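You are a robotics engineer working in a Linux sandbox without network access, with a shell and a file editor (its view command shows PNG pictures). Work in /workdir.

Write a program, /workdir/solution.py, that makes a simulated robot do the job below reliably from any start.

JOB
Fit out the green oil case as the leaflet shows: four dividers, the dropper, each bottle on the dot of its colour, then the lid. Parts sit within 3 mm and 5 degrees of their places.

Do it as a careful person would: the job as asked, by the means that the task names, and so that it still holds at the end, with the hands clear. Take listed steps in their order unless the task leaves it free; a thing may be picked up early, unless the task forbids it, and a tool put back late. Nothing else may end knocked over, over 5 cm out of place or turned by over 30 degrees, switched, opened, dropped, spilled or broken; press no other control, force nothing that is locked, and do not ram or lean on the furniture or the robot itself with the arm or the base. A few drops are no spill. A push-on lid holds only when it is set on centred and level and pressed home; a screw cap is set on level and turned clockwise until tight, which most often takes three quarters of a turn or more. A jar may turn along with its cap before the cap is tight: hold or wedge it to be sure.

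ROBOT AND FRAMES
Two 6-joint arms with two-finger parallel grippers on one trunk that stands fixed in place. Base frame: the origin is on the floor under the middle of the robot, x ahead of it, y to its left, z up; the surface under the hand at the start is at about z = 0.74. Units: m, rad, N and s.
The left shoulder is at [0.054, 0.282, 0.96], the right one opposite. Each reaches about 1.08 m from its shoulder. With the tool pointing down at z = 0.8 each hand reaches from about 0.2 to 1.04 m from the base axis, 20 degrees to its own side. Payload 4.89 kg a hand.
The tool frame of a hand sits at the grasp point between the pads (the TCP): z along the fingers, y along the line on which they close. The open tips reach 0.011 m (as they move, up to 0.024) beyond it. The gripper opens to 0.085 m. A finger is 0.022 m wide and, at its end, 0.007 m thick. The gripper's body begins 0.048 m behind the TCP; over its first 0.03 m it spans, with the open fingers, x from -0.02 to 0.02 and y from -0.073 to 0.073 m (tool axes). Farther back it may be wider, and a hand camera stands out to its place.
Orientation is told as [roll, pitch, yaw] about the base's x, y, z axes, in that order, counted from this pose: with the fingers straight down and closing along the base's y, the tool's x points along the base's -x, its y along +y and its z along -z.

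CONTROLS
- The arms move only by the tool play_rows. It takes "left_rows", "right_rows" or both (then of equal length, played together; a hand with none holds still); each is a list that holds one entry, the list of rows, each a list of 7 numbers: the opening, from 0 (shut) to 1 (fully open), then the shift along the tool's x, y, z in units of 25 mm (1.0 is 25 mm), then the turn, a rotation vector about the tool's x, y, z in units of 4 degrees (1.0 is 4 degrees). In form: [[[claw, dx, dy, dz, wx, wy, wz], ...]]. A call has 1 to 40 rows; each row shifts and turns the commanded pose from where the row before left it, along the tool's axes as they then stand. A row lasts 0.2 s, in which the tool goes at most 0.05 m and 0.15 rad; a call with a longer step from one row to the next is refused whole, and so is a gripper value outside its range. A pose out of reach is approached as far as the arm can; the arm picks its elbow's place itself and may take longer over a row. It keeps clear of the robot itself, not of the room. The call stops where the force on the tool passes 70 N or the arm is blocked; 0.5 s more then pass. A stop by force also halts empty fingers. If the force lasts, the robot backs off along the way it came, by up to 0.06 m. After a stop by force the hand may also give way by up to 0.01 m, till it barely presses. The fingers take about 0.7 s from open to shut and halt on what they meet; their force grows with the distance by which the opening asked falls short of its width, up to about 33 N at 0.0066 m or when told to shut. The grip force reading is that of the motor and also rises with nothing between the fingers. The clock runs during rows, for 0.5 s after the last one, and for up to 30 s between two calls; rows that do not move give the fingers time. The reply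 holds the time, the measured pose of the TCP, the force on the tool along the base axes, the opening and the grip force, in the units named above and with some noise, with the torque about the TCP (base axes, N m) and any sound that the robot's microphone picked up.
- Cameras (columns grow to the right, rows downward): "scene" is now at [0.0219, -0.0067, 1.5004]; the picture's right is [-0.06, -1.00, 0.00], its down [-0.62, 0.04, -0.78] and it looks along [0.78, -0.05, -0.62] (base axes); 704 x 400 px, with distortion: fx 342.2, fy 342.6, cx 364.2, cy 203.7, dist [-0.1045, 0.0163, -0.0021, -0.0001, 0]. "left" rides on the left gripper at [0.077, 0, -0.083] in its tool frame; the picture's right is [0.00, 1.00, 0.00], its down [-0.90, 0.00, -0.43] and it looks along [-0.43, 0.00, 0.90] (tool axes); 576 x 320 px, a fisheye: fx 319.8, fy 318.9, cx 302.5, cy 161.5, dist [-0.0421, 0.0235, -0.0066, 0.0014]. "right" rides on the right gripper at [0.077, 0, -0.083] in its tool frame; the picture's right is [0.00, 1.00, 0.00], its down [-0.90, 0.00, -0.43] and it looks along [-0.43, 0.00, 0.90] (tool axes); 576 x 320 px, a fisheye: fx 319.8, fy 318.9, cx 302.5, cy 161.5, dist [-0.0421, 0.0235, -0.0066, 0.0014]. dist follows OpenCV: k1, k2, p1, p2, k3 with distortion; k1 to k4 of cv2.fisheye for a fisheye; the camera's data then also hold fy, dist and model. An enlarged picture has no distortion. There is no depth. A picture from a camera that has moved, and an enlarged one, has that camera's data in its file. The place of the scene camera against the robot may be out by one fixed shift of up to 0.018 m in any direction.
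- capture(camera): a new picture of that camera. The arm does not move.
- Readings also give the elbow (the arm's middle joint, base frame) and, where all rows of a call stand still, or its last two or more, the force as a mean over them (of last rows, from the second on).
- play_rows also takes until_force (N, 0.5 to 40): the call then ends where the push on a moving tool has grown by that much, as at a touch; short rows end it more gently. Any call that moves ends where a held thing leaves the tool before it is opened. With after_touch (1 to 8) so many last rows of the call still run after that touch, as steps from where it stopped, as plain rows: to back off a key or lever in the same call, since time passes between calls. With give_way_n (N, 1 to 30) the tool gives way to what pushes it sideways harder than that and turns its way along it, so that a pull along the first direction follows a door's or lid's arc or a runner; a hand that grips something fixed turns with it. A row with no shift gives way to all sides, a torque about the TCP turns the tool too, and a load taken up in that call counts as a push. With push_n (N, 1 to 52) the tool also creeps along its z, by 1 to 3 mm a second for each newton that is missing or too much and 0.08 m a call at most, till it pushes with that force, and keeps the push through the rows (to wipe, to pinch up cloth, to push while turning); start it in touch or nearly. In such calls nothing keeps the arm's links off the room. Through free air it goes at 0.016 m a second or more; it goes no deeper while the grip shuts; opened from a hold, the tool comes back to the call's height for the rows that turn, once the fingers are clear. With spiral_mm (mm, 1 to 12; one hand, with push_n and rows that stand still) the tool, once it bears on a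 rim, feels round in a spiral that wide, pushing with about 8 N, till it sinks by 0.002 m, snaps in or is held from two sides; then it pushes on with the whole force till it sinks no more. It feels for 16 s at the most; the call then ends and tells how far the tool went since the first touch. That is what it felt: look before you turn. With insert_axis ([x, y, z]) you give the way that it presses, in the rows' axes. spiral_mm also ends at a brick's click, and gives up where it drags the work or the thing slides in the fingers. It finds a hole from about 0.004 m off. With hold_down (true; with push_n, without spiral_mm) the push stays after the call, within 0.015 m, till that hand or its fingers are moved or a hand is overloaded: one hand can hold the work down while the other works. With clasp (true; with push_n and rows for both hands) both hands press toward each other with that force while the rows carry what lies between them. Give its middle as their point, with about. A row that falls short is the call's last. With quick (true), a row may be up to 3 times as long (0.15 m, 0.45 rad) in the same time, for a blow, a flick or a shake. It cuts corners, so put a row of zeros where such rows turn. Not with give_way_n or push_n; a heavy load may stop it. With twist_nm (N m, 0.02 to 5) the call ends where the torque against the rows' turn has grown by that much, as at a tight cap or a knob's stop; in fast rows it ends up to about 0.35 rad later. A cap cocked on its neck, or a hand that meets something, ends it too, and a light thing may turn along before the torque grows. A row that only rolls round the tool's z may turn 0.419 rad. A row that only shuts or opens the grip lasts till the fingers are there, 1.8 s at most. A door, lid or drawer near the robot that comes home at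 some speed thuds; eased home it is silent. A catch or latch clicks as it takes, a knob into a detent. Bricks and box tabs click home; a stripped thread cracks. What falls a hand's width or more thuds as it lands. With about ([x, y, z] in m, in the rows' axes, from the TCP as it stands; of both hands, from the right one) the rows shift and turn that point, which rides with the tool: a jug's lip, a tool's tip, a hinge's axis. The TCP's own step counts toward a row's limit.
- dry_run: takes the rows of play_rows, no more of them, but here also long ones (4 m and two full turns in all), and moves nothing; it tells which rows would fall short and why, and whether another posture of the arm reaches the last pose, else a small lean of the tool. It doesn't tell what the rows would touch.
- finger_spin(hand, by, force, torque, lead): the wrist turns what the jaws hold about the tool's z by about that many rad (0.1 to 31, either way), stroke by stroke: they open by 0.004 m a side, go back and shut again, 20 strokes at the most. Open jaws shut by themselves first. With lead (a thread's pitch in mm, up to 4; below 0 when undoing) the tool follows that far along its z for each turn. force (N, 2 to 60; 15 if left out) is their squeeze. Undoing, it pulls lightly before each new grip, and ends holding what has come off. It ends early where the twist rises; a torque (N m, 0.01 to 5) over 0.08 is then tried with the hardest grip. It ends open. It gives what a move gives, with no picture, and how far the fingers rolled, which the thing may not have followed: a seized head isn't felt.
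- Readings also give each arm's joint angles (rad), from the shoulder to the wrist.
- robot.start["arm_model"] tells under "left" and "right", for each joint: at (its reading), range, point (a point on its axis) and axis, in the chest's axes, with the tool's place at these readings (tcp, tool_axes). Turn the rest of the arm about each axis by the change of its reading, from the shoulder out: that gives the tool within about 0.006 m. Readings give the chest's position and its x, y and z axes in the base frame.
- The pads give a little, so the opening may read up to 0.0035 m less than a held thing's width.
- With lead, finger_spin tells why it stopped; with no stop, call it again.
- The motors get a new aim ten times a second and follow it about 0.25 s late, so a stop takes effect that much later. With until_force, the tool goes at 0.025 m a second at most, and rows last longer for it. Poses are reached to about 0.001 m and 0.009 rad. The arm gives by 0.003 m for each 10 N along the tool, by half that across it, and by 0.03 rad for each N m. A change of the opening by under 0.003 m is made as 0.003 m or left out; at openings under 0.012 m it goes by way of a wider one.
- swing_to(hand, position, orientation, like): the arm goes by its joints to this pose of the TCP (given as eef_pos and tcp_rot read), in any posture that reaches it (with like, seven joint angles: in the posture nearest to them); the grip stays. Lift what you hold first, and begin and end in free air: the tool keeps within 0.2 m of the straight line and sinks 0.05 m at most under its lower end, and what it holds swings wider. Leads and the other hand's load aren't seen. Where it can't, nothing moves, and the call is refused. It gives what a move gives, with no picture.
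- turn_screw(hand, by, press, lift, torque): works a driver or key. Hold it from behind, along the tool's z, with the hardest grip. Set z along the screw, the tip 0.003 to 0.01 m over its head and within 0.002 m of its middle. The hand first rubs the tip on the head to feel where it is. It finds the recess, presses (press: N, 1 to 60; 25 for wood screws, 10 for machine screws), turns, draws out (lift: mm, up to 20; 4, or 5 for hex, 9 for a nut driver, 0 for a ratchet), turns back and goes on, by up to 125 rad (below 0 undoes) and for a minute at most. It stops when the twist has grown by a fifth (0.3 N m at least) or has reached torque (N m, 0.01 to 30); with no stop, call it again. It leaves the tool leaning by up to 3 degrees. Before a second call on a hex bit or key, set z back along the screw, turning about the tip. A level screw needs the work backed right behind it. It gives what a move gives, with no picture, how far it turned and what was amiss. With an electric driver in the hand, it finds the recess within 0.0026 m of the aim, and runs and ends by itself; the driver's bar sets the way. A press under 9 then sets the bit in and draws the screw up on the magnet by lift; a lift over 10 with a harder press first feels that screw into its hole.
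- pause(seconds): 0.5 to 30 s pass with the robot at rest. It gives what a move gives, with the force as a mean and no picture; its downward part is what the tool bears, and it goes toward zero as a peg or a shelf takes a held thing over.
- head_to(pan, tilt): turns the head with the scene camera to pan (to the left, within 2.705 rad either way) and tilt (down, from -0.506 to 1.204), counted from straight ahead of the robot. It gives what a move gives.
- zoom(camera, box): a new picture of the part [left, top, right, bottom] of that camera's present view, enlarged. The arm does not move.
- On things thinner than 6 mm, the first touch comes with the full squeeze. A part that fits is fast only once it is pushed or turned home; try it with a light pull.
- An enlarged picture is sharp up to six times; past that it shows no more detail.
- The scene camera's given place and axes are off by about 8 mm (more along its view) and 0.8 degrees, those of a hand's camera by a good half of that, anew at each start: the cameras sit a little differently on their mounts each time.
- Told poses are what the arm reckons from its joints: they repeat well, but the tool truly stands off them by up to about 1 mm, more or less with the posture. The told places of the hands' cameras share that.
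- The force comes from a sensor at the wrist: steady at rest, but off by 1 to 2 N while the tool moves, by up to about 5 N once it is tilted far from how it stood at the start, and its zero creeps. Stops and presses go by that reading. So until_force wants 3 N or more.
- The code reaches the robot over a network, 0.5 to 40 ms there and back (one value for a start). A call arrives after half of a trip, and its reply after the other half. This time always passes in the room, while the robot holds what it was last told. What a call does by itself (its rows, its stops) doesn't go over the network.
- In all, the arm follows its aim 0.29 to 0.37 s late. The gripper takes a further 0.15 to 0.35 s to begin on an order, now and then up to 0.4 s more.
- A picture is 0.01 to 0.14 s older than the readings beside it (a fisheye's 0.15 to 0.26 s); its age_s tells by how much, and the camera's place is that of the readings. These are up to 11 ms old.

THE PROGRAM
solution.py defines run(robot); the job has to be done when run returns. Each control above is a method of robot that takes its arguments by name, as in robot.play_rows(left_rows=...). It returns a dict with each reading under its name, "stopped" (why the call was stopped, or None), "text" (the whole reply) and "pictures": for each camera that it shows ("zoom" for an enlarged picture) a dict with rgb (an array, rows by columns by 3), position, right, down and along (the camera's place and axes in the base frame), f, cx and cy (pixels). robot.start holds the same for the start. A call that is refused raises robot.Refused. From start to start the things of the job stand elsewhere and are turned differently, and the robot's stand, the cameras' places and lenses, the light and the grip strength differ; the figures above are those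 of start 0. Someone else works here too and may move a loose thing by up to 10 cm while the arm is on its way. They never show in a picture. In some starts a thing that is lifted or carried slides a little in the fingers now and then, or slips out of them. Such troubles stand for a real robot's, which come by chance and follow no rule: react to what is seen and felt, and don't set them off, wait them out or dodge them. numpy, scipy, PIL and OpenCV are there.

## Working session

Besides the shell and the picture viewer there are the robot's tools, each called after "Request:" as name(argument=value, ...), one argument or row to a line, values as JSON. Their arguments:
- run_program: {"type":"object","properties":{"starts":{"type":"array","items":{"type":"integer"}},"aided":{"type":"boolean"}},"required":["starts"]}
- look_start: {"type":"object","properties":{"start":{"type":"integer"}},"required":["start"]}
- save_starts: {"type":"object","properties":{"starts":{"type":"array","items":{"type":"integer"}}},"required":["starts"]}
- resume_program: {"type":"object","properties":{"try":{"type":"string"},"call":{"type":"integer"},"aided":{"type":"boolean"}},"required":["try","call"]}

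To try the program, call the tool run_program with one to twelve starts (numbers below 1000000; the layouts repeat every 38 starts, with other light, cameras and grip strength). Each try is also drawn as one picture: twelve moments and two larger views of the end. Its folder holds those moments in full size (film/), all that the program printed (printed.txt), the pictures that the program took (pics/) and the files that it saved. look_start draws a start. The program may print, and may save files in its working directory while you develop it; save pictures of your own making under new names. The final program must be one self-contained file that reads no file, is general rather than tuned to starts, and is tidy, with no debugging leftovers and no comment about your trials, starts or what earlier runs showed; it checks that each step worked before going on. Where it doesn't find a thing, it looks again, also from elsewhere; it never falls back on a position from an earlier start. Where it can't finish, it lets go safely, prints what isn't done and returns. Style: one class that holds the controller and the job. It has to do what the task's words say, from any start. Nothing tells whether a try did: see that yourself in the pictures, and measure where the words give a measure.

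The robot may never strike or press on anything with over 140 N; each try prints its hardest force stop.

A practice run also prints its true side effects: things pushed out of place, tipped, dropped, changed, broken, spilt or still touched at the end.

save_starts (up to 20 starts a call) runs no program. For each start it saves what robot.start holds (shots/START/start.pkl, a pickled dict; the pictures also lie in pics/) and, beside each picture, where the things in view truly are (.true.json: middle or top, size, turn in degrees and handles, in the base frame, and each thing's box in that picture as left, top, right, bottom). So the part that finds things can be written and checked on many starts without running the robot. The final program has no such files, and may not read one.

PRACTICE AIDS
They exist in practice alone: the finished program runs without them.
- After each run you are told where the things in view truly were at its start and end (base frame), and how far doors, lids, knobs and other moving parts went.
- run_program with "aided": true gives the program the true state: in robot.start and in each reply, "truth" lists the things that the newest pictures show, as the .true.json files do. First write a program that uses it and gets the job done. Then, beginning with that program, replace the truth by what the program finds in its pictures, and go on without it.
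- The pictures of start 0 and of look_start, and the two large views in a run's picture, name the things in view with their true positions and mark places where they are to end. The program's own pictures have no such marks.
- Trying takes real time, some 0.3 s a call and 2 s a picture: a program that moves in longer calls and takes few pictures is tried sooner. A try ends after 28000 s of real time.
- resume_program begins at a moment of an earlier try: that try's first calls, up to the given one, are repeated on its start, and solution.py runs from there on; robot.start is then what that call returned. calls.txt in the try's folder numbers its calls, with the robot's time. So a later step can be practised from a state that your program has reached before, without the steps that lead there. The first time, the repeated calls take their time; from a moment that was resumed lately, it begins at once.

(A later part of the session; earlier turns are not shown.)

```bash
cd /workdir; cat dev/src/a_geo.py dev/src/b_models.py
```

```text
"""Fits out the oil case: four dividers, the dropper, nine bottles, the lid."""
from functools import lru_cache
from itertools import product
from types import SimpleNamespace

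import cv2
import numpy as np
from numpy.linalg import inv, norm
from scipy.ndimage import gaussian_filter, gaussian_filter1d
from scipy.optimize import least_squares
from scipy.spatial import ConvexHull
from scipy.spatial.transform import Rotation

MM, DEG = 0.001, np.pi / 180
X, Y, Z = np.eye(3)
DOWN = np.diag([-1.0, 1.0, -1.0])
TABLE = 0.74


# ---------------------------------------------------------------- frames

def turn(vector):
    """The rotation matrix of a rotation vector, or of a stack of them."""
    x, y, z = np.moveaxis(np.asarray(vector, float), -1, 0)
    cross = np.stack([0 * x, -z, y, z, 0 * x, -x, -y, x, 0 * x], -1).reshape(*x.shape, 3, 3)
    size = norm(vector, axis=-1)[..., None, None] / np.pi
    return np.eye(3) + np.sinc(size) * cross + np.sinc(size / 2) ** 2 / 2 * cross @ cross


def rotvec(T):
    return Rotation.from_matrix(T[..., :3, :3]).as_rotvec()


def unit(v):
    return v / (norm(v, axis=-1, keepdims=True) + 1e-12)


def frame(p=(0, 0, 0), R=np.eye(3)):
    """One pose, or a stack of poses, as 4 x 4 matrices."""
    p = np.asarray(p, float)
    T = np.zeros(np.broadcast_shapes(p.shape[:-1], R.shape[:-2]) + (4, 4))
    T[..., :3, :3], T[..., :3, 3], T[..., 3, 3] = R, p, 1
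    return T


def carry(T, points):
    points = np.asarray(points, float)
    if T.ndim == 2:
        return points @ T[:3, :3].T + T[:3, 3]
    return points @ T[..., :3, :3].swapaxes(-1, -2) + T[..., None, :3, 3]


def nudged(T, step):
    """T shifted by step[:3] and turned about its own origin by step[3:], in base axes."""
    return frame(T[..., :3, 3] + step[..., :3], turn(step[..., 3:]) @ T[..., :3, :3])


def raised(T, height):
    return frame(T[..., :3, 3] + height * Z, T[..., :3, :3])


def levelled(T):
    """T set flat on the table."""
    return frame((T[0, 3], T[1, 3], TABLE), turn(Z * np.arctan2(T[1, 0], T[0, 0])))


def angle(a, b):
    return np.arccos(np.clip(np.sum(unit(a) * unit(b), -1), -1, 1))


# ---------------------------------------------------------------- shapes, given in mm

def box(xs, ys, zs):
    return np.array(list(product(xs, ys, zs)), float)


def drum(*rings, at=(0, 0), sides=24):
    """Corners of a body of revolution about z from its rings (height, radius)."""
    a = np.arange(sides) * 2 * np.pi / sides
    return np.vstack([np.c_[at[0] + r * np.cos(a), at[1] + r * np.sin(a), np.full(sides, z)] for z, r in rings])


def ring(centre, radius):
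    return centre + radius * drum((0, 1), sides=8)


def solid(corners):
    """A convex solid: its corners, hull and bounding planes, in metres."""
    corners = corners * MM
    hull = ConvexHull(corners)
    _, first = np.unique(hull.equations.round(5) + 0.0, axis=0, return_index=True)
    middle = (corners.min(0) + corners.max(0)) / 2
    return SimpleNamespace(corners=corners, hull=hull, planes=hull.equations[first], middle=middle,
                           radius=norm(corners - middle, axis=1).max())


def pierce(body, origins, ways, grow):
    """Where rays enter and leave a solid, in lengths of their ways."""
    gap = body.planes[:, :3] @ origins.T + body.planes[:, 3:] - grow
    rate = body.planes[:, :3] @ ways.T
    rate = np.where(abs(rate) < 1e-9, 1e-9, rate)
    t = -gap / rate
    return np.where(rate < 0, t, -np.inf).max(0), np.where(rate > 0, t, np.inf).min(0)


def inside(solids, points, grow=0.0):
    return np.any([(points @ s.planes[:, :3].T + s.planes[:, 3]).max(1) < grow for s in solids], 0)


def skin(body, spacing, rng):
    """Points spread evenly over a solid's surface, with their normals."""
    a, b, c = body.corners[body.hull.simplices].transpose(1, 0, 2)
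    area = np.cumsum(norm(np.cross(b - a, c - a), axis=1) / 2)
    k = np.searchsorted(area, np.arange(0.5, area[-1] / spacing ** 2) * spacing ** 2)
    u, v = np.sqrt(rng.random((len(k), 1))), rng.random((len(k), 1))
    return a[k] * (1 - u) + b[k] * u * (1 - v) + c[k] * u * v, body.hull.equations[k, :3]


def creases(body, spacing):
    """Points along a solid's edges: place, direction and the normals of the two faces."""
    hull = body.hull
    for i, j in product(range(len(hull.simplices)), range(3)):
        normals = hull.equations[[i, hull.neighbors[i, j]], :3]
        if i < hull.neighbors[i, j] and normals[0] @ normals[1] < 0.9999:
            a, b = body.corners[np.delete(hull.simplices[i], j)]
            count = max(1, round(norm(b - a) / spacing))
            for k in range(count):
                yield a + (b - a) * (k + 0.5) / count, unit(b - a), *normals


def shape(parts, grain, is_round=False):
    """A model made of (material, corners) parts, with probes on its surface and edges.

    Parts without a material take up room but are not looked for in pictures.
    """
    rng = np.random.default_rng(0)
    solids = [solid(corners) for _, corners in parts]
    probes, edges = [], []
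    for (material, _), body in zip(parts, solids):
        if material is None:
            continue
        points, normals = skin(body, 1.5 * grain * MM, rng)
        if len(points):
            bare = ~inside(solids, points + normals * 0.5 * MM)
            probes += [(p, n, MATERIALS.index(material)) for p, n in zip(points[bare], normals[bare])]
        lines = np.array(list(creases(body, grain * MM)))
        place, _, first, second = lines.transpose(1, 0, 2)
        alike = [other for (kind, _), other in zip(parts, solids) if kind == material]
        buried = inside(solids, place + unit(first + second) * 0.3 * MM)
        for a, b in ((first, second), (second, first)):
            buried |= inside(alike, place + a * 0.3 * MM - unit(b - a * np.sum(a * b, 1, keepdims=True)) * 0.15 * MM)
        edges += list(lines[~buried])
    points, normals, materials = map(np.array, zip(*[probes[k] for k in rng.permutation(len(probes))]))
    edges = rng.permutation(edges)
    return SimpleNamespace(solids=solids, corners=np.vstack([s.corners for s in solids]), edges=edges,
                           sharp=np.sum(edges[:, 2] * edges[:, 3], 1) < 0.6, points=points, normals=normals,
                           materials=materials, parts=parts, round=is_round)


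# ---------------------------------------------------------------- the things of the job

# Colours of the materials, relative to the bare table top.
PALETTE = {
    "teal": (0.25, 0.75, 0.78), "blue": (0.33, 0.58, 1.03), "purple": (0.62, 0.45, 0.86),
    "orange": (1.12, 0.64, 0.27), "yellow": (1.12, 0.99, 0.28), "green": (0.38, 0.78, 0.38),
    "white": (1.15, 1.15, 1.15), "pink": (1.05, 0.68, 0.84), "red": (1.02, 0.29, 0.28),
    "label": (1.05, 1.04, 1.04), "glass": (0.3, 0.2, 0.17), "rubber": (0.2, 0.2, 0.21), "tube": (1.0, 1.01, 1.03),
    "wood": (0.9, 0.76, 0.54), "pale": (0.78, 0.62, 0.42), "dark": (0.36, 0.26, 0.2), "shell": (0.6, 0.76, 0.6),
    "mat": (0.63, 0.71, 0.79), "paper": (1.0, 1.0, 0.97), "print": (0.36, 0.5, 0.35),
}
MATERIALS = list(PALETTE)

# The dots in the case, in the leaflet's order. The case's frame lies on the table under the
# middle dot, with x toward the dropper's channel.
DOTS = {colour: (36 - 36 * (k % 3), 40 - 40 * (k // 3)) for k, colour in enumerate(MATERIALS[:9])}


def case_parts():
    wood = [box((-59.5, 83.5), (-65.5, 65.5), (0, 6))]
    wood += [box(xs, (-64, 64), (0, 39)) for xs in ((-59.5, -52.6), (52.5, 59.4), (79.5, 83.5))]
    shell = [box(xs, (-70.5, 70.5), (0, 29)) for xs in ((-64.5, -59.5), (83.5, 88.5))]
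    for side in (1, -1):
        for xs, inner in (((-59.5, 59.4), 58.5), ((59.4, 83.5), 61.5)):
            wood.append(np.vstack([box(xs, (inner * side, 65.5 * side), (0, 37.5)),
                                   box(xs, (inner * side, 63.7 * side), (39,))]))
        wood.append(box((59.6, 79.3), (24 * side, 51.5 * side), (6, 47.4)))
        shell.append(box((-64.5, 88.5), (65.5 * side, 70.5 * side), (0, 29)))
    return ([("wood", corners) for corners in wood] + [("shell", corners) for corners in shell]
            + [(colour, drum((6, 11.5), (6.4, 11.5), at=at)) for colour, at in DOTS.items()])


def divider_parts(material):
    """A comb with chamfered corners: pale ones have their notches up, dark ones down."""
    end, notch, up = (55, 18, 1) if material == "pale" else (61, 20, -1)

    def plate(left, right, height):
        outline = ((left, 0), (right, 0), (left, height - 1.6 * np.sign(height)), (right, height - 1.6 * np.sign(height)),
                   (left + 1.6, height), (right - 1.6, height))
        return material, np.array([(x, y, z) for x, z in outline for y in (-1.5, 1.5)])
    teeth = ((-end, -notch - 2), (-notch + 2, notch - 2), (notch + 2, end))
    return [plate(-end, end, -15 * up)] + [plate(left, right, 15 * up) for left, right in teeth]


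def bottle_parts(colour):
    return [("glass", drum((-29.5, 10.8), (-25.4, 12.7))), ("label", drum((-25.4, 12.7), (-9.3, 12.7))),
            (colour, drum((-9.3, 12.7), (-0.1, 12.7))), ("glass", drum((-0.1, 12.7), (2.5, 12.7), (5.5, 11.2), (12.5, 6.8))),
            (colour, drum((12.5, 9.8), (28.4, 9.8), (29.5, 8.7)))]


def dropper_parts():
    """The dropper along z, bulb up."""
    return [("rubber", drum((14, 6.3), (42, 6.3), (44.5, 4.9), (46, 2))), ("white", drum((2, 8), (14, 8))),
            ("tube", drum((2, 3.3), (-38, 3.3), (-46, 1.5)))]


def lid_parts():
    return [("shell", box((-76.5, 76.5), (-70.5, 70.5), (0, 45))), ("wood", drum((45, 8), (50, 7))),
            ("wood", drum((50, 7), (55, 11), (63, 11), (65, 9)))]


def tray_parts():
    """The mat on which the bottles are laid out."""
    bars = [box((x - 20, x + 20), (-80, 80), (8, 16)) for x in (-80, 0, 80)]
    saddles = [box((24 * side, 51 * side), (-133, -113), (8, 22)) for side in (1, -1)]
    return [("mat", corners) for corners in [box((-130, 130), (-143, 95), (0, 8))] + bars + saddles]


# Where the dividers stand in their rack, and where the dropper lies if it is in its saddles on the tray.
SLOTS = [frame((x * MM, 0, 23 * MM), turn(Z * 90 * DEG)) for x in (-120, -93, -66, -39)]
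SADDLES = [frame((0, -123 * MM, 22 * MM), turn(Y * side * 90 * DEG)) for side in (1, -1)]


def rack_parts(filled=False):
    """The mat with the clips that hold the dividers."""
    clips = [box((x - 5.5, x + 5.5), (y - 7, y + 7), (8, 16)) for x in (-120, -93, -66, -39) for y in (-37, 37)]
    parts = [("mat", corners) for corners in [box((-128.5, 128.5), (-120, 120), (0, 8))] + clips]
    for slot, wood in zip(SLOTS * filled, ("pale", "pale", "dark", "dark")):
        parts += [(wood, carry(slot, corners * MM) / MM) for _, corners in divider_parts(wood)]
    return parts


def leaflet_parts():
    """The leaflet that leans back on its stand; it is known by its lowest row of drawings."""
    def sheet(outline, front=0):
        return np.array([(x, y, z) for y, z in outline for x in (front, 3)]) @ turn(Y * 30 * DEG).T + 5 * Z
    return [("paper", sheet(product((-210, 210), (0, 94)))), (None, sheet(product((-210, 210), (94, 300)))),
            ("print", sheet(product((-63, -137.7), (10, 78.7)), -0.3)),
            ("print", sheet([(120, 87), (63.7, 71.3), (63.7, 52.7), (82.7, 11), (139, 28), (139, 46.3)], -0.3)),
            (None, box((3, 150), (-210, 210), (0, 4)))]


def gripper_parts(width):
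    """Fingers, linkage, body, camera and wrist in the tool's frame, at an opening in metres."""
    half, end = width / 2 / MM, fingertip(width) / MM
    parts = [box((-37.5, 37.5), (-42.5, 42.5), (-64, -150)), drum((-150, 46), (-300, 58), sides=12),
             np.vstack([box((37, 86), (-24, 24), (-82, -125)), box((37, 100), (-24, 24), (-100, -125))])]
    for side in (1, -1):
        def level(reach, y0, y1, z):
            return box((-reach, reach), (side * y0, side * y1), (z,))
        parts += [np.vstack([level(11, half, half + 7, end), level(11, half, half + 7, end - 37.5)]),
                  np.vstack([level(7.5, half + 5, half + 11, end - 6), level(7.5, half + 5, half + 13, end - 10),
                             level(14, half + 2, half + 32, end - 48)]),
                  np.vstack([level(19.5, half + 1, half + 16, end - 38), level(19.5, half + 1, half + 32, end - 52),
                             level(19.5, 8, 63 + half / 5, -66), level(19.5, 8, 63 + half / 5, -95)])]
    return parts


def fingertip(width):
    """How far the tips reach beyond the TCP: the fingers swing on links as they close."""
    return np.sqrt(0.0575 ** 2 - (width / 2 - 0.0057) ** 2) - 0.033
```

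```bash
cd /workdir; cat dev/src/c_vision.py
```

```text
# ---------------------------------------------------------------- pictures

BINS = (36, 36, 22)
CELLS = int(np.prod(BINS))


def colour_bins(rgb):
    """Sorts colours, given relative to the table's, into cells of hue, saturation and brightness."""
    r, g, b = np.moveaxis(rgb, -1, 0)
    level = np.maximum(r + g + b, 0) / 3 + 0.06
    axes = (np.arcsinh((r - g) / level / 0.25) / 0.16 + 18, np.arcsinh(((r + g) / 2 - b) / level / 0.25) / 0.16 + 18,
            np.log(level) / 0.15 + 17)
    return np.ravel_multi_index([a.astype(int) for a in axes], BINS, mode="clip")


def colour_density(bins):
    counts = np.bincount(bins.ravel(), minlength=CELLS).reshape(BINS) / bins.size
    return gaussian_filter(counts, 0.7).ravel()


def material_densities(shade):
    """How each material may look under other light, colour cast, gloss and grain, and in shade down to this depth."""
    rng, count, out = np.random.default_rng(0), 60000, []
    for colour in PALETTE.values():
        colour, dim = np.array(colour), shade * rng.random((count, 1))
        rgb = colour.mean() + (colour - colour.mean()) * rng.lognormal(0, 0.14, (count, 1))
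        rgb = np.maximum(rgb, 0) * rng.lognormal(0, 0.25, (count, 1)) * rng.lognormal(0, 0.03, (count, 3))
        rgb *= np.exp(-dim * (1 + rng.random((count, 1)) * (-0.15, 0.1, 0.5)))
        gloss = 0.006 * rng.lognormal(-2 * dim, 1.6)
        out.append(colour_density(colour_bins(np.sqrt(rgb ** 2 + gloss) + rng.normal(0, 0.008, (count, 3)))))
    return np.array(out, np.float32)


def table_colour(rgb, cast):
    """The colour of the bare table in a picture: its commonest bright, nearly neutral one."""
    pixels = cv2.resize(rgb, (96, 96), interpolation=cv2.INTER_AREA).reshape(-1, 3) + 1.0
    level = pixels.mean(1)
    bright = np.percentile(level, 85)
    tint = pixels / level[:, None]
    for width in (0.05, 0.035, 0.03):
        weight = np.exp(-0.5 * (norm(tint - cast, axis=1) / width) ** 2) * (level > 0.7 * bright)
        cast = (weight @ tint + 100 * cast) / (weight.sum() + 100)
    return cast * (weight @ level + 100 * bright) / (weight.sum() + 100)


def likely_cells(densities):
    """For each material, the colour cells that hold nearly all of its looks."""
    ranked = -np.sort(-densities, axis=1)
    return densities >= ranked[np.arange(len(ranked)), np.sum(np.cumsum(ranked, 1) < 0.985, 1), None]


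def read_colours(view, densities, likely):
    """Gives the view, for each material and colour cell, the log odds for it against the rest.

    A second run of cells stands for pixels that other things explain, a last one for hidden pixels.
    """
    soft = cv2.GaussianBlur(view.image, (0, 0), 0.8)
    view.soft, view.bins = soft.reshape(-1, 3).T.copy(), colour_bins(soft).astype(np.int32)
    rest = 0.6 * colour_density(view.bins) + 0.4 * densities.mean(0) + 1e-7
    odds = np.clip(np.log(0.15 + 0.85 * densities / rest), np.where(likely, 0, -2), 2.5)
    view.odds = np.c_[odds, np.minimum(odds, -0.5), np.zeros(len(odds))].astype(np.float32)


def silhouette(view, corners, margin):
    """The pixels that a convex body covers, with a margin."""
    mask = np.zeros(view.image.shape[:2], np.uint8)
    depth = carry(inv(view.pose), corners)[:, 2]
    if depth.max() > 0.02:
        hull = cv2.convexHull(np.clip(project(view, corners)[0], -4000, 4000).round().astype(np.int32))
        cv2.fillConvexPoly(mask, hull, 1)
        cv2.polylines(mask, [hull], True, 1, min(99, int(1 + 2 * margin * view.f / depth.max())))
    return mask > 0


def unexplained(model, view, things):
    """The view's colour cells, less the pixels that the robot or other things account for."""
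    bins, own = view.bins.copy(), view.odds[np.unique(model.materials)].max(0)
    for solids, pose, _ in view.blockers:
        for body in solids if solids is not model.solids else ():
            bins[silhouette(view, carry(pose, body.corners), 3 * MM)] = 2 * CELLS
    for thing in things:
        if in_picture(view, project(view, carry(thing.pose, thing.model.corners))[0], -20).any():
            for (material, _), body in zip(thing.model.parts, thing.model.solids):
                spot = silhouette(view, carry(thing.pose, body.corners), 1.5 * MM) & (bins < CELLS)
                if material is not None:
                    needed = np.maximum(own[bins[spot]] - 0.3, 0) if material == "mat" else 0
                    bins[spot] += CELLS * (view.odds[MATERIALS.index(material), bins[spot]] >= needed).astype(np.int32)
                elif body.corners[:, 2].min() > 0.05:
                    bins[spot] = 2 * CELLS
    return bins


def in_work_area(poses):
    return (poses[..., 0, 3] > 0.44) & (poses[..., 0, 3] < 1.2) & (abs(poses[..., 1, 3]) < 0.575)


def rough_score(model, poses, views, cells, gap, count):
    """For each pose, how well the views bear it out: by the colours on the model's skin, and by
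    the contrast between the two sides of its outline, taken `gap` away from it."""
    place, _, first, second = model.edges[:count].transpose(1, 0, 2)
    outward = unit(first + second) * gap
    probes = np.vstack([model.points[:count], place - outward, place + outward]).T.astype(np.float32)
    normals = np.vstack([model.normals[:count], first, second]).T.astype(np.float32)
    score, seen = np.zeros((2, len(poses)))
    for view, bins in zip(views, cells):
        middle, depth = project(view, poses[:, :3, 3])
        near = np.flatnonzero(in_picture(view, middle, -abs(probes).max() * view.f / np.maximum(depth[:, None], 0.1)))
        local = (inv(view.pose) @ poses[near]).astype(np.float32)
        x, y, z = (local[:, :3, :3] @ probes + local[:, :3, 3:]).transpose(1, 0, 2)
        eye = -unit(np.einsum("nij,ni->nj", local[:, :3, :3], local[:, :3, 3]))
        facing, first, second = np.split(eye @ normals, 3, 1)
        zoom, (height, width) = np.float32(view.f) / np.maximum(z, 0.01), bins.shape
        u, v = ((k * zoom + np.float32(middle + 0.5)).astype(np.int32) for k, middle in zip((x, y), view.centre))
        pixels = np.where((u >= 0) & (u < width) & (v >= 0) & (v < height), v * width + u, 0)
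        cell = np.where(pixels > 0, bins.take(pixels), 2 * CELLS)
        colour = np.maximum(facing, 0) * view.odds[model.materials[:count], cell[:, :count]]
        outline = first * second < 0.06
        inner, outer = np.split(view.soft.take(pixels[:, count:], 1), 2, 2)
        step = np.sum((inner - outer) ** 2, 0)
        step = step / (step + 0.15 ** 2) * (cell[:, count:2 * count] < CELLS) - 0.25
        step *= outline & (cell[:, count:2 * count] < 2 * CELLS) & (cell[:, 2 * count:] < 2 * CELLS)
        score[near] += colour.mean(1) + step.sum(1) / (outline.sum(1) + 3)
        seen[near] += np.mean(cell[:, :count] < 2 * CELLS, 1)
    return score / (seen + 1)


def seeds(model, tilt, swing, bases, views, cells, rng, count):
    """Resting poses that put some point of the model on a pixel of that point's colour."""
    out = []
    materials = np.unique(model.materials)
    for material in materials:
        weights = [np.maximum(view.odds[material][bins[::3, ::3]] - 0.3, 0).ravel() ** 2 / view.f ** 2
                   for view, bins in zip(views, cells)]
        total = sum(w.sum() for w in weights) + 1e-12
        for view, bins, weight in zip(views, cells, weights):
            n = int(count / len(materials) * weight.sum() / total)
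            if n == 0:
                continue
            v, u = np.unravel_index(np.searchsorted(np.cumsum(weight, dtype=float), rng.random(n) * weight.sum(dtype=float)),
                                    bins[::3, ::3].shape)
            ways = np.c_[(np.c_[u, v] * 3 - view.centre) / view.f, np.ones(n)] @ view.pose[:3, :3].T
            R = turn(Z * rng.uniform(-swing, swing, (n, 1)) * DEG) @ turn(X * tilt * DEG)
            anchor = np.einsum("nij,nj->ni", R, rng.choice(model.points[model.materials == material], n))
            height = TABLE + rng.choice(bases, n) * MM - (R[:, 2] @ model.corners.T).min(1) + anchor[:, 2]
            out.append(frame(view.pose[:3, 3] + ways * ((height - view.pose[2, 3]) / ways[:, 2])[:, None] - anchor, R))
    poses = np.concatenate(out) if out else np.zeros((0, 4, 4))
    return poses[in_work_area(poses)]


def climb(model, poses, freedom, views, cells, rng, keep=24):
    """Lets the likeliest poses wander toward better scores; returns distinct ones, best first."""
    size = np.ptp(model.corners, axis=0).max()
    marks = np.vstack([np.eye(3) * size / 2, np.zeros(3)])[2 * model.round:]
    score = rough_score(model, poses, views, cells, 2 * MM + 0.04 * size, 100)
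    for scale in (1, 0.7, 0.5, 0.3, 0.2, 0.1, 0):
        order = np.argsort(-score)[:400]
        places, chosen = carry(poses[order], marks), []
        while len(order) and len(chosen) < keep:
            chosen.append(order[0])
            far = norm(places - places[0], axis=2).max(1) > 0.15 * size
            order, places = order[far], places[far]
        poses, score = poses[chosen], score[chosen]
        if scale:
            steps = rng.normal(0, 1, (len(poses), 30, 6)) * rng.random((len(poses), 30, 1)) * freedom * scale
            steps[:, 0] = 0
            poses = nudged(np.repeat(poses, 30, 0), steps.reshape(-1, 6))
            score = rough_score(model, poses, views, cells, 1.5 * MM + 0.04 * size * scale, 200)
            keep = max(6, keep - 4)
    return poses, score


def told_pose(picture):
    axes = np.array([picture["right"], picture["down"], picture["along"]]).T
    return frame(picture["position"], Rotation.from_matrix(axes).as_matrix())


def project(view, points):
    """Pixels and depths of base-frame points."""
    local = carry(inv(view.pose), points)
    depth = np.maximum(local[..., 2], 0.01)
    return view.f * local[..., :2] / depth[..., None] + view.centre, depth


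def in_picture(view, pixels, border=3):
    return np.all((pixels >= border) & (pixels < np.array(view.image.shape[1::-1]) - 1 - border), -1)


def hidden(model, pose, points, view, blockers):
    """Which points on a model are hidden by itself or by (solids, pose, growth) blockers."""
    out, eye = ~in_picture(view, project(view, points)[0]), view.pose[:3, 3]
    others = [blocker for blocker in view.blockers + blockers if blocker[0] is not model.solids]
    for solids, pose, grow in [(model.solids, pose, -0.15 * MM)] + others:
        if out.all():
            break
        back = inv(pose)
        start = carry(back, points)
        way = carry(back, eye) - start
        length, lead = np.sum(way * way, 1), np.sum(start * way, 1)
        middles, radii = np.array([body.middle for body in solids]), np.array([[body.radius + abs(grow)] for body in solids])
        ahead = middles @ way.T - lead
        t = np.clip(ahead / length, 0, 1)
        apart = np.sum(middles ** 2, 1)[:, None] - 2 * middles @ start.T + np.sum(start ** 2, 1) - t * (2 * ahead - t * length)
        for body, near in zip(solids, (apart < radii ** 2) & ~out):
            if near.any():
                enter, leave = pierce(body, start[near], way[near], grow)
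                out[near] |= np.maximum(enter, 0) < np.minimum(leave, 1)
    return out


def agreement(model, pose, views, blockers, likely):
    """The share of the model's visible skin that shows its colours, few-probed materials counting up."""
    seen, hits = np.zeros((2, len(MATERIALS)))
    for view in views:
        points = carry(pose, model.points[:600])
        facing = np.sum(model.normals[:600] @ pose[:3, :3].T * unit(view.pose[:3, 3] - points), 1) > 0.25
        facing[facing] = ~hidden(model, pose, points[facing], view, blockers)
        u, v = project(view, points[facing])[0].round().astype(int).T
        materials = model.materials[:600][facing]
        np.add.at(seen, materials, 1)
        np.add.at(hits, materials, likely[materials, view.bins[v, u]])
    weight = np.sqrt(seen)
    return np.exp(weight @ np.log((hits + 1) / (seen + 1)) / (weight.sum() + 1e-9))


def edge_marks(model, pose, view, blockers, reach):
    """The model's visible edge points, each with the nearest steps in colour across it."""
    eye = carry(inv(pose), view.pose[:3, 3])
    facing = np.sum(model.edges[:, 2:] * unit(eye - model.edges[:, :1]), 2) > 0.06 * model.sharp[:, None]
    edges = model.edges[np.where(model.sharp, facing.any(1), facing[:, 0] ^ facing[:, 1])]
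    edges = edges[~hidden(model, pose, carry(pose, edges[:, 0]), view, blockers)]
    points = carry(pose, edges[:, 0])
    pixels, depth = project(view, points)
    along = project(view, carry(pose, edges[:, 0] + edges[:, 1] * MM))[0] - pixels
    keep = norm(along, axis=1) > 0.2 * MM * view.f / depth
    if keep.sum() < 4:
        return None
    points, pixels, depth, along = points[keep], pixels[keep], depth[keep], unit(along[keep])
    across = along[:, ::-1] * (-1, 1)
    size = depth / view.f
    blur = max(0.22 * MM, 0.8 * np.median(size))
    step = 0.7 * blur
    offsets = np.arange(-np.ceil(reach / step) - 2, np.ceil(reach / step) + 3) * step
    line = pixels[:, None] + across[:, None] * (offsets / size[:, None])[..., None]
    profile = sum(cv2.remap(view.image, (line + along[:, None] * k * (blur / size)[:, None, None]).astype(np.float32),
                            None, cv2.INTER_LINEAR, borderMode=cv2.BORDER_REPLICATE) for k in (-3, -1.5, 0, 1.5, 3)) / 5
    change = norm(gaussian_filter1d(profile, blur / step, axis=1, order=1, mode="nearest"), axis=2)
    change *= 2.5 * np.hypot(blur, 1.5 * size[:, None]) / step
    before, here, after = change[:, :-2], change[:, 1:-1], change[:, 2:]
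    peak = np.where((here >= before) & (here > after), here, 0)
    place = offsets[1:-1] + step * 0.5 * (before - after) / np.minimum(before - 2 * here + after, -1e-9)
    best = np.argsort(-peak * np.exp(-(offsets[1:-1] / reach) ** 2), axis=1)[:, :5]
    peak = np.take_along_axis(peak, best, 1)
    slope = np.sum(across * (pixels - view.centre), 1) / view.f
    way = np.c_[across, -slope] @ view.pose[:3, :3].T
    outward = np.sign(np.sum(edges[keep, 2:].sum(1) @ pose[:3, :3].T * way, 1))
    return SimpleNamespace(local=edges[keep, 0], pixels=pixels, across=across, size=size, outward=outward,
                           rows=np.c_[way, np.cross(points - pose[:3, 3], way)],
                           place=np.where(peak > 0, np.take_along_axis(place, best, 1), 0),
                           strength=peak ** 2 / (peak ** 2 + 0.12 ** 2) * (peak / (peak.max(1, keepdims=True) + 1e-9)) ** 0.3)


def matched(place, strength, offsets, width):
    """For predicted edge offsets: where the picture has the edges, and how surely."""
    weight = strength * np.exp(-0.5 * ((place - offsets[:, None]) / width[:, None]) ** 2)
    return np.sum(weight ** 2 * place, 1) / (np.sum(weight ** 2, 1) + 1e-12), weight.max(1)


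def belief(shift, tilt, R=np.eye(3)):
    """The information matrix of a pose known to these mm and degrees along the axes R."""
    axes = np.kron(np.eye(2), R[:3, :3])
    return axes @ np.diag(np.r_[np.ones(3) * shift * MM, np.ones(3) * tilt * DEG] ** -2.0) @ axes.T


def view_slack(view, point):
    """The covariance of the step by which one view may misplace a thing at a point."""
    ray = point - view.pose[:3, 3]
    slack = inv(belief(0.2 + 0.6 * norm(ray), 0.25))
    slack[:3, :3] += np.outer(ray, ray) * 0.01 ** 2
    return slack


def fit_edges(model, guess, trust, views, blockers, reach, start=None):
    """Moves the model from a guess, held by `trust`, until its edges lie on those in the views."""
    rng = np.random.default_rng(0)
    pose, offsets = guess if start is None else start, np.zeros((len(views), 6))
    slacks = [view_slack(view, guess[:3, 3]) for view in views]
    for span in (reach, max(reach / 2, 2 * MM), 2 * MM):
        marks = [edge_marks(model, pose, view, blockers, span) for view in views]
        found = [(m, slack, offset) for m, slack, offset in zip(marks, slacks, offsets) if m is not None]
        if not found:
            return SimpleNamespace(pose=guess, support=0.0, clarity=0.0, count=0, marks=marks, info=trust)
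        rows, place, strength = (np.concatenate([getattr(m, key) for m, _, _ in found]) for key in ("rows", "place", "strength"))
        moved = np.r_[pose[:3, 3] - guess[:3, 3], rotvec(pose @ inv(guess))]
        step = np.zeros(6)
        if span > 2 * MM:
            some = rng.permutation(len(rows))[:250]
            for scale in (span / 2, span / 3, span / 5):
                spread = inv(trust + rows.T @ rows / len(rows) * 3 / scale ** 2 + belief(reach / MM, 10))
                steps = np.vstack([step, rng.multivariate_normal(step, spread, 500)]).astype(np.float32)
                miss = rows[some].astype(np.float32) @ steps.T - place[some].T[..., None].astype(np.float32)
                hits = (strength[some].T[..., None] / (1 + (miss * np.float32(3 / scale)) ** 2)).max(0).mean(0)
                step = steps[np.argmax(60 * hits - 0.5 * np.sum((steps + moved) @ trust * (steps + moved), 1))]
        for width in np.geomspace(span / 5, 0.3 * MM, 10):
            terms = []
            for m, slack, offset in found:
                noise = np.hypot(0.15 * MM, 0.3 * m.size)
                target, weight = matched(m.place, m.strength, m.rows @ (step + offset), np.hypot(width, noise))
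                weight = weight / noise ** 2 * min(0.5, 40 / len(noise))
                # Blur lets a thing look a little fatter or thinner all round, which says nothing of its place.
                swell = weight * m.outward
                weighted = m.rows.T * weight - np.outer(swell @ m.rows, swell) / (weight.sum() + (0.07 * MM) ** -2)
                soften = inv(np.eye(6) + weighted @ m.rows @ slack)
                terms.append((soften @ weighted @ m.rows, soften @ weighted @ target))
            info = trust + sum(stiffness for stiffness, _ in terms)
            step = np.linalg.solve(info, sum(pull for _, pull in terms) - trust @ moved)
            for (_, slack, offset), (stiffness, pull) in zip(found, terms):
                offset[:] = slack @ (pull - stiffness @ step)
        pose = nudged(pose, step)
    for m, _, offset in found:
        m.target, m.weight = matched(m.place, m.strength, m.rows @ (step + offset), np.hypot(0.4 * MM, 0.6 * m.size))
    support = np.concatenate([m.weight for m, _, _ in found]).mean()
    clarity = np.average([m.weight.mean() for m, _, _ in found], weights=[min(len(m.weight), 80) for m, _, _ in found])
    return SimpleNamespace(pose=pose, support=support, clarity=clarity, count=len(rows), marks=marks, info=(info + info.T) / 2)


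def camera_error(sightings, trust):
    """How a camera really sits on its mount, from (view, edge marks, pose) of things at rest.

    Returns the correction, in the axes of what carries the camera, and the step by which the
    poses, held by `trust`, are out.
    """
    origin = (inv(sightings[0][0].carrier) @ sightings[0][0].told)[:3, 3]

    def correction(x):
        return nudged(frame(origin), x[:6]) @ frame(-origin)

    def misses(x):
        out = [x[:3] / (8 * MM), x[3:6] / (0.7 * DEG), np.linalg.cholesky(trust).T @ x[6:]]
        for view, m, pose in sightings:
            moved = SimpleNamespace(pose=view.carrier @ correction(x) @ inv(view.carrier) @ view.told, f=view.f, centre=view.centre)
            off = np.sum((project(moved, carry(nudged(pose, x[6:]), m.local))[0] - m.pixels) * m.across, 1) * m.size - m.target
            out.append(off / (0.2 * MM) * np.sqrt(m.weight * min(1, 40 / len(off)) / np.hypot(1, off / MM)))
        return np.concatenate(out)

    x = least_squares(misses, np.zeros(12), x_scale=MM).x
    return correction(x), x[6:]
```

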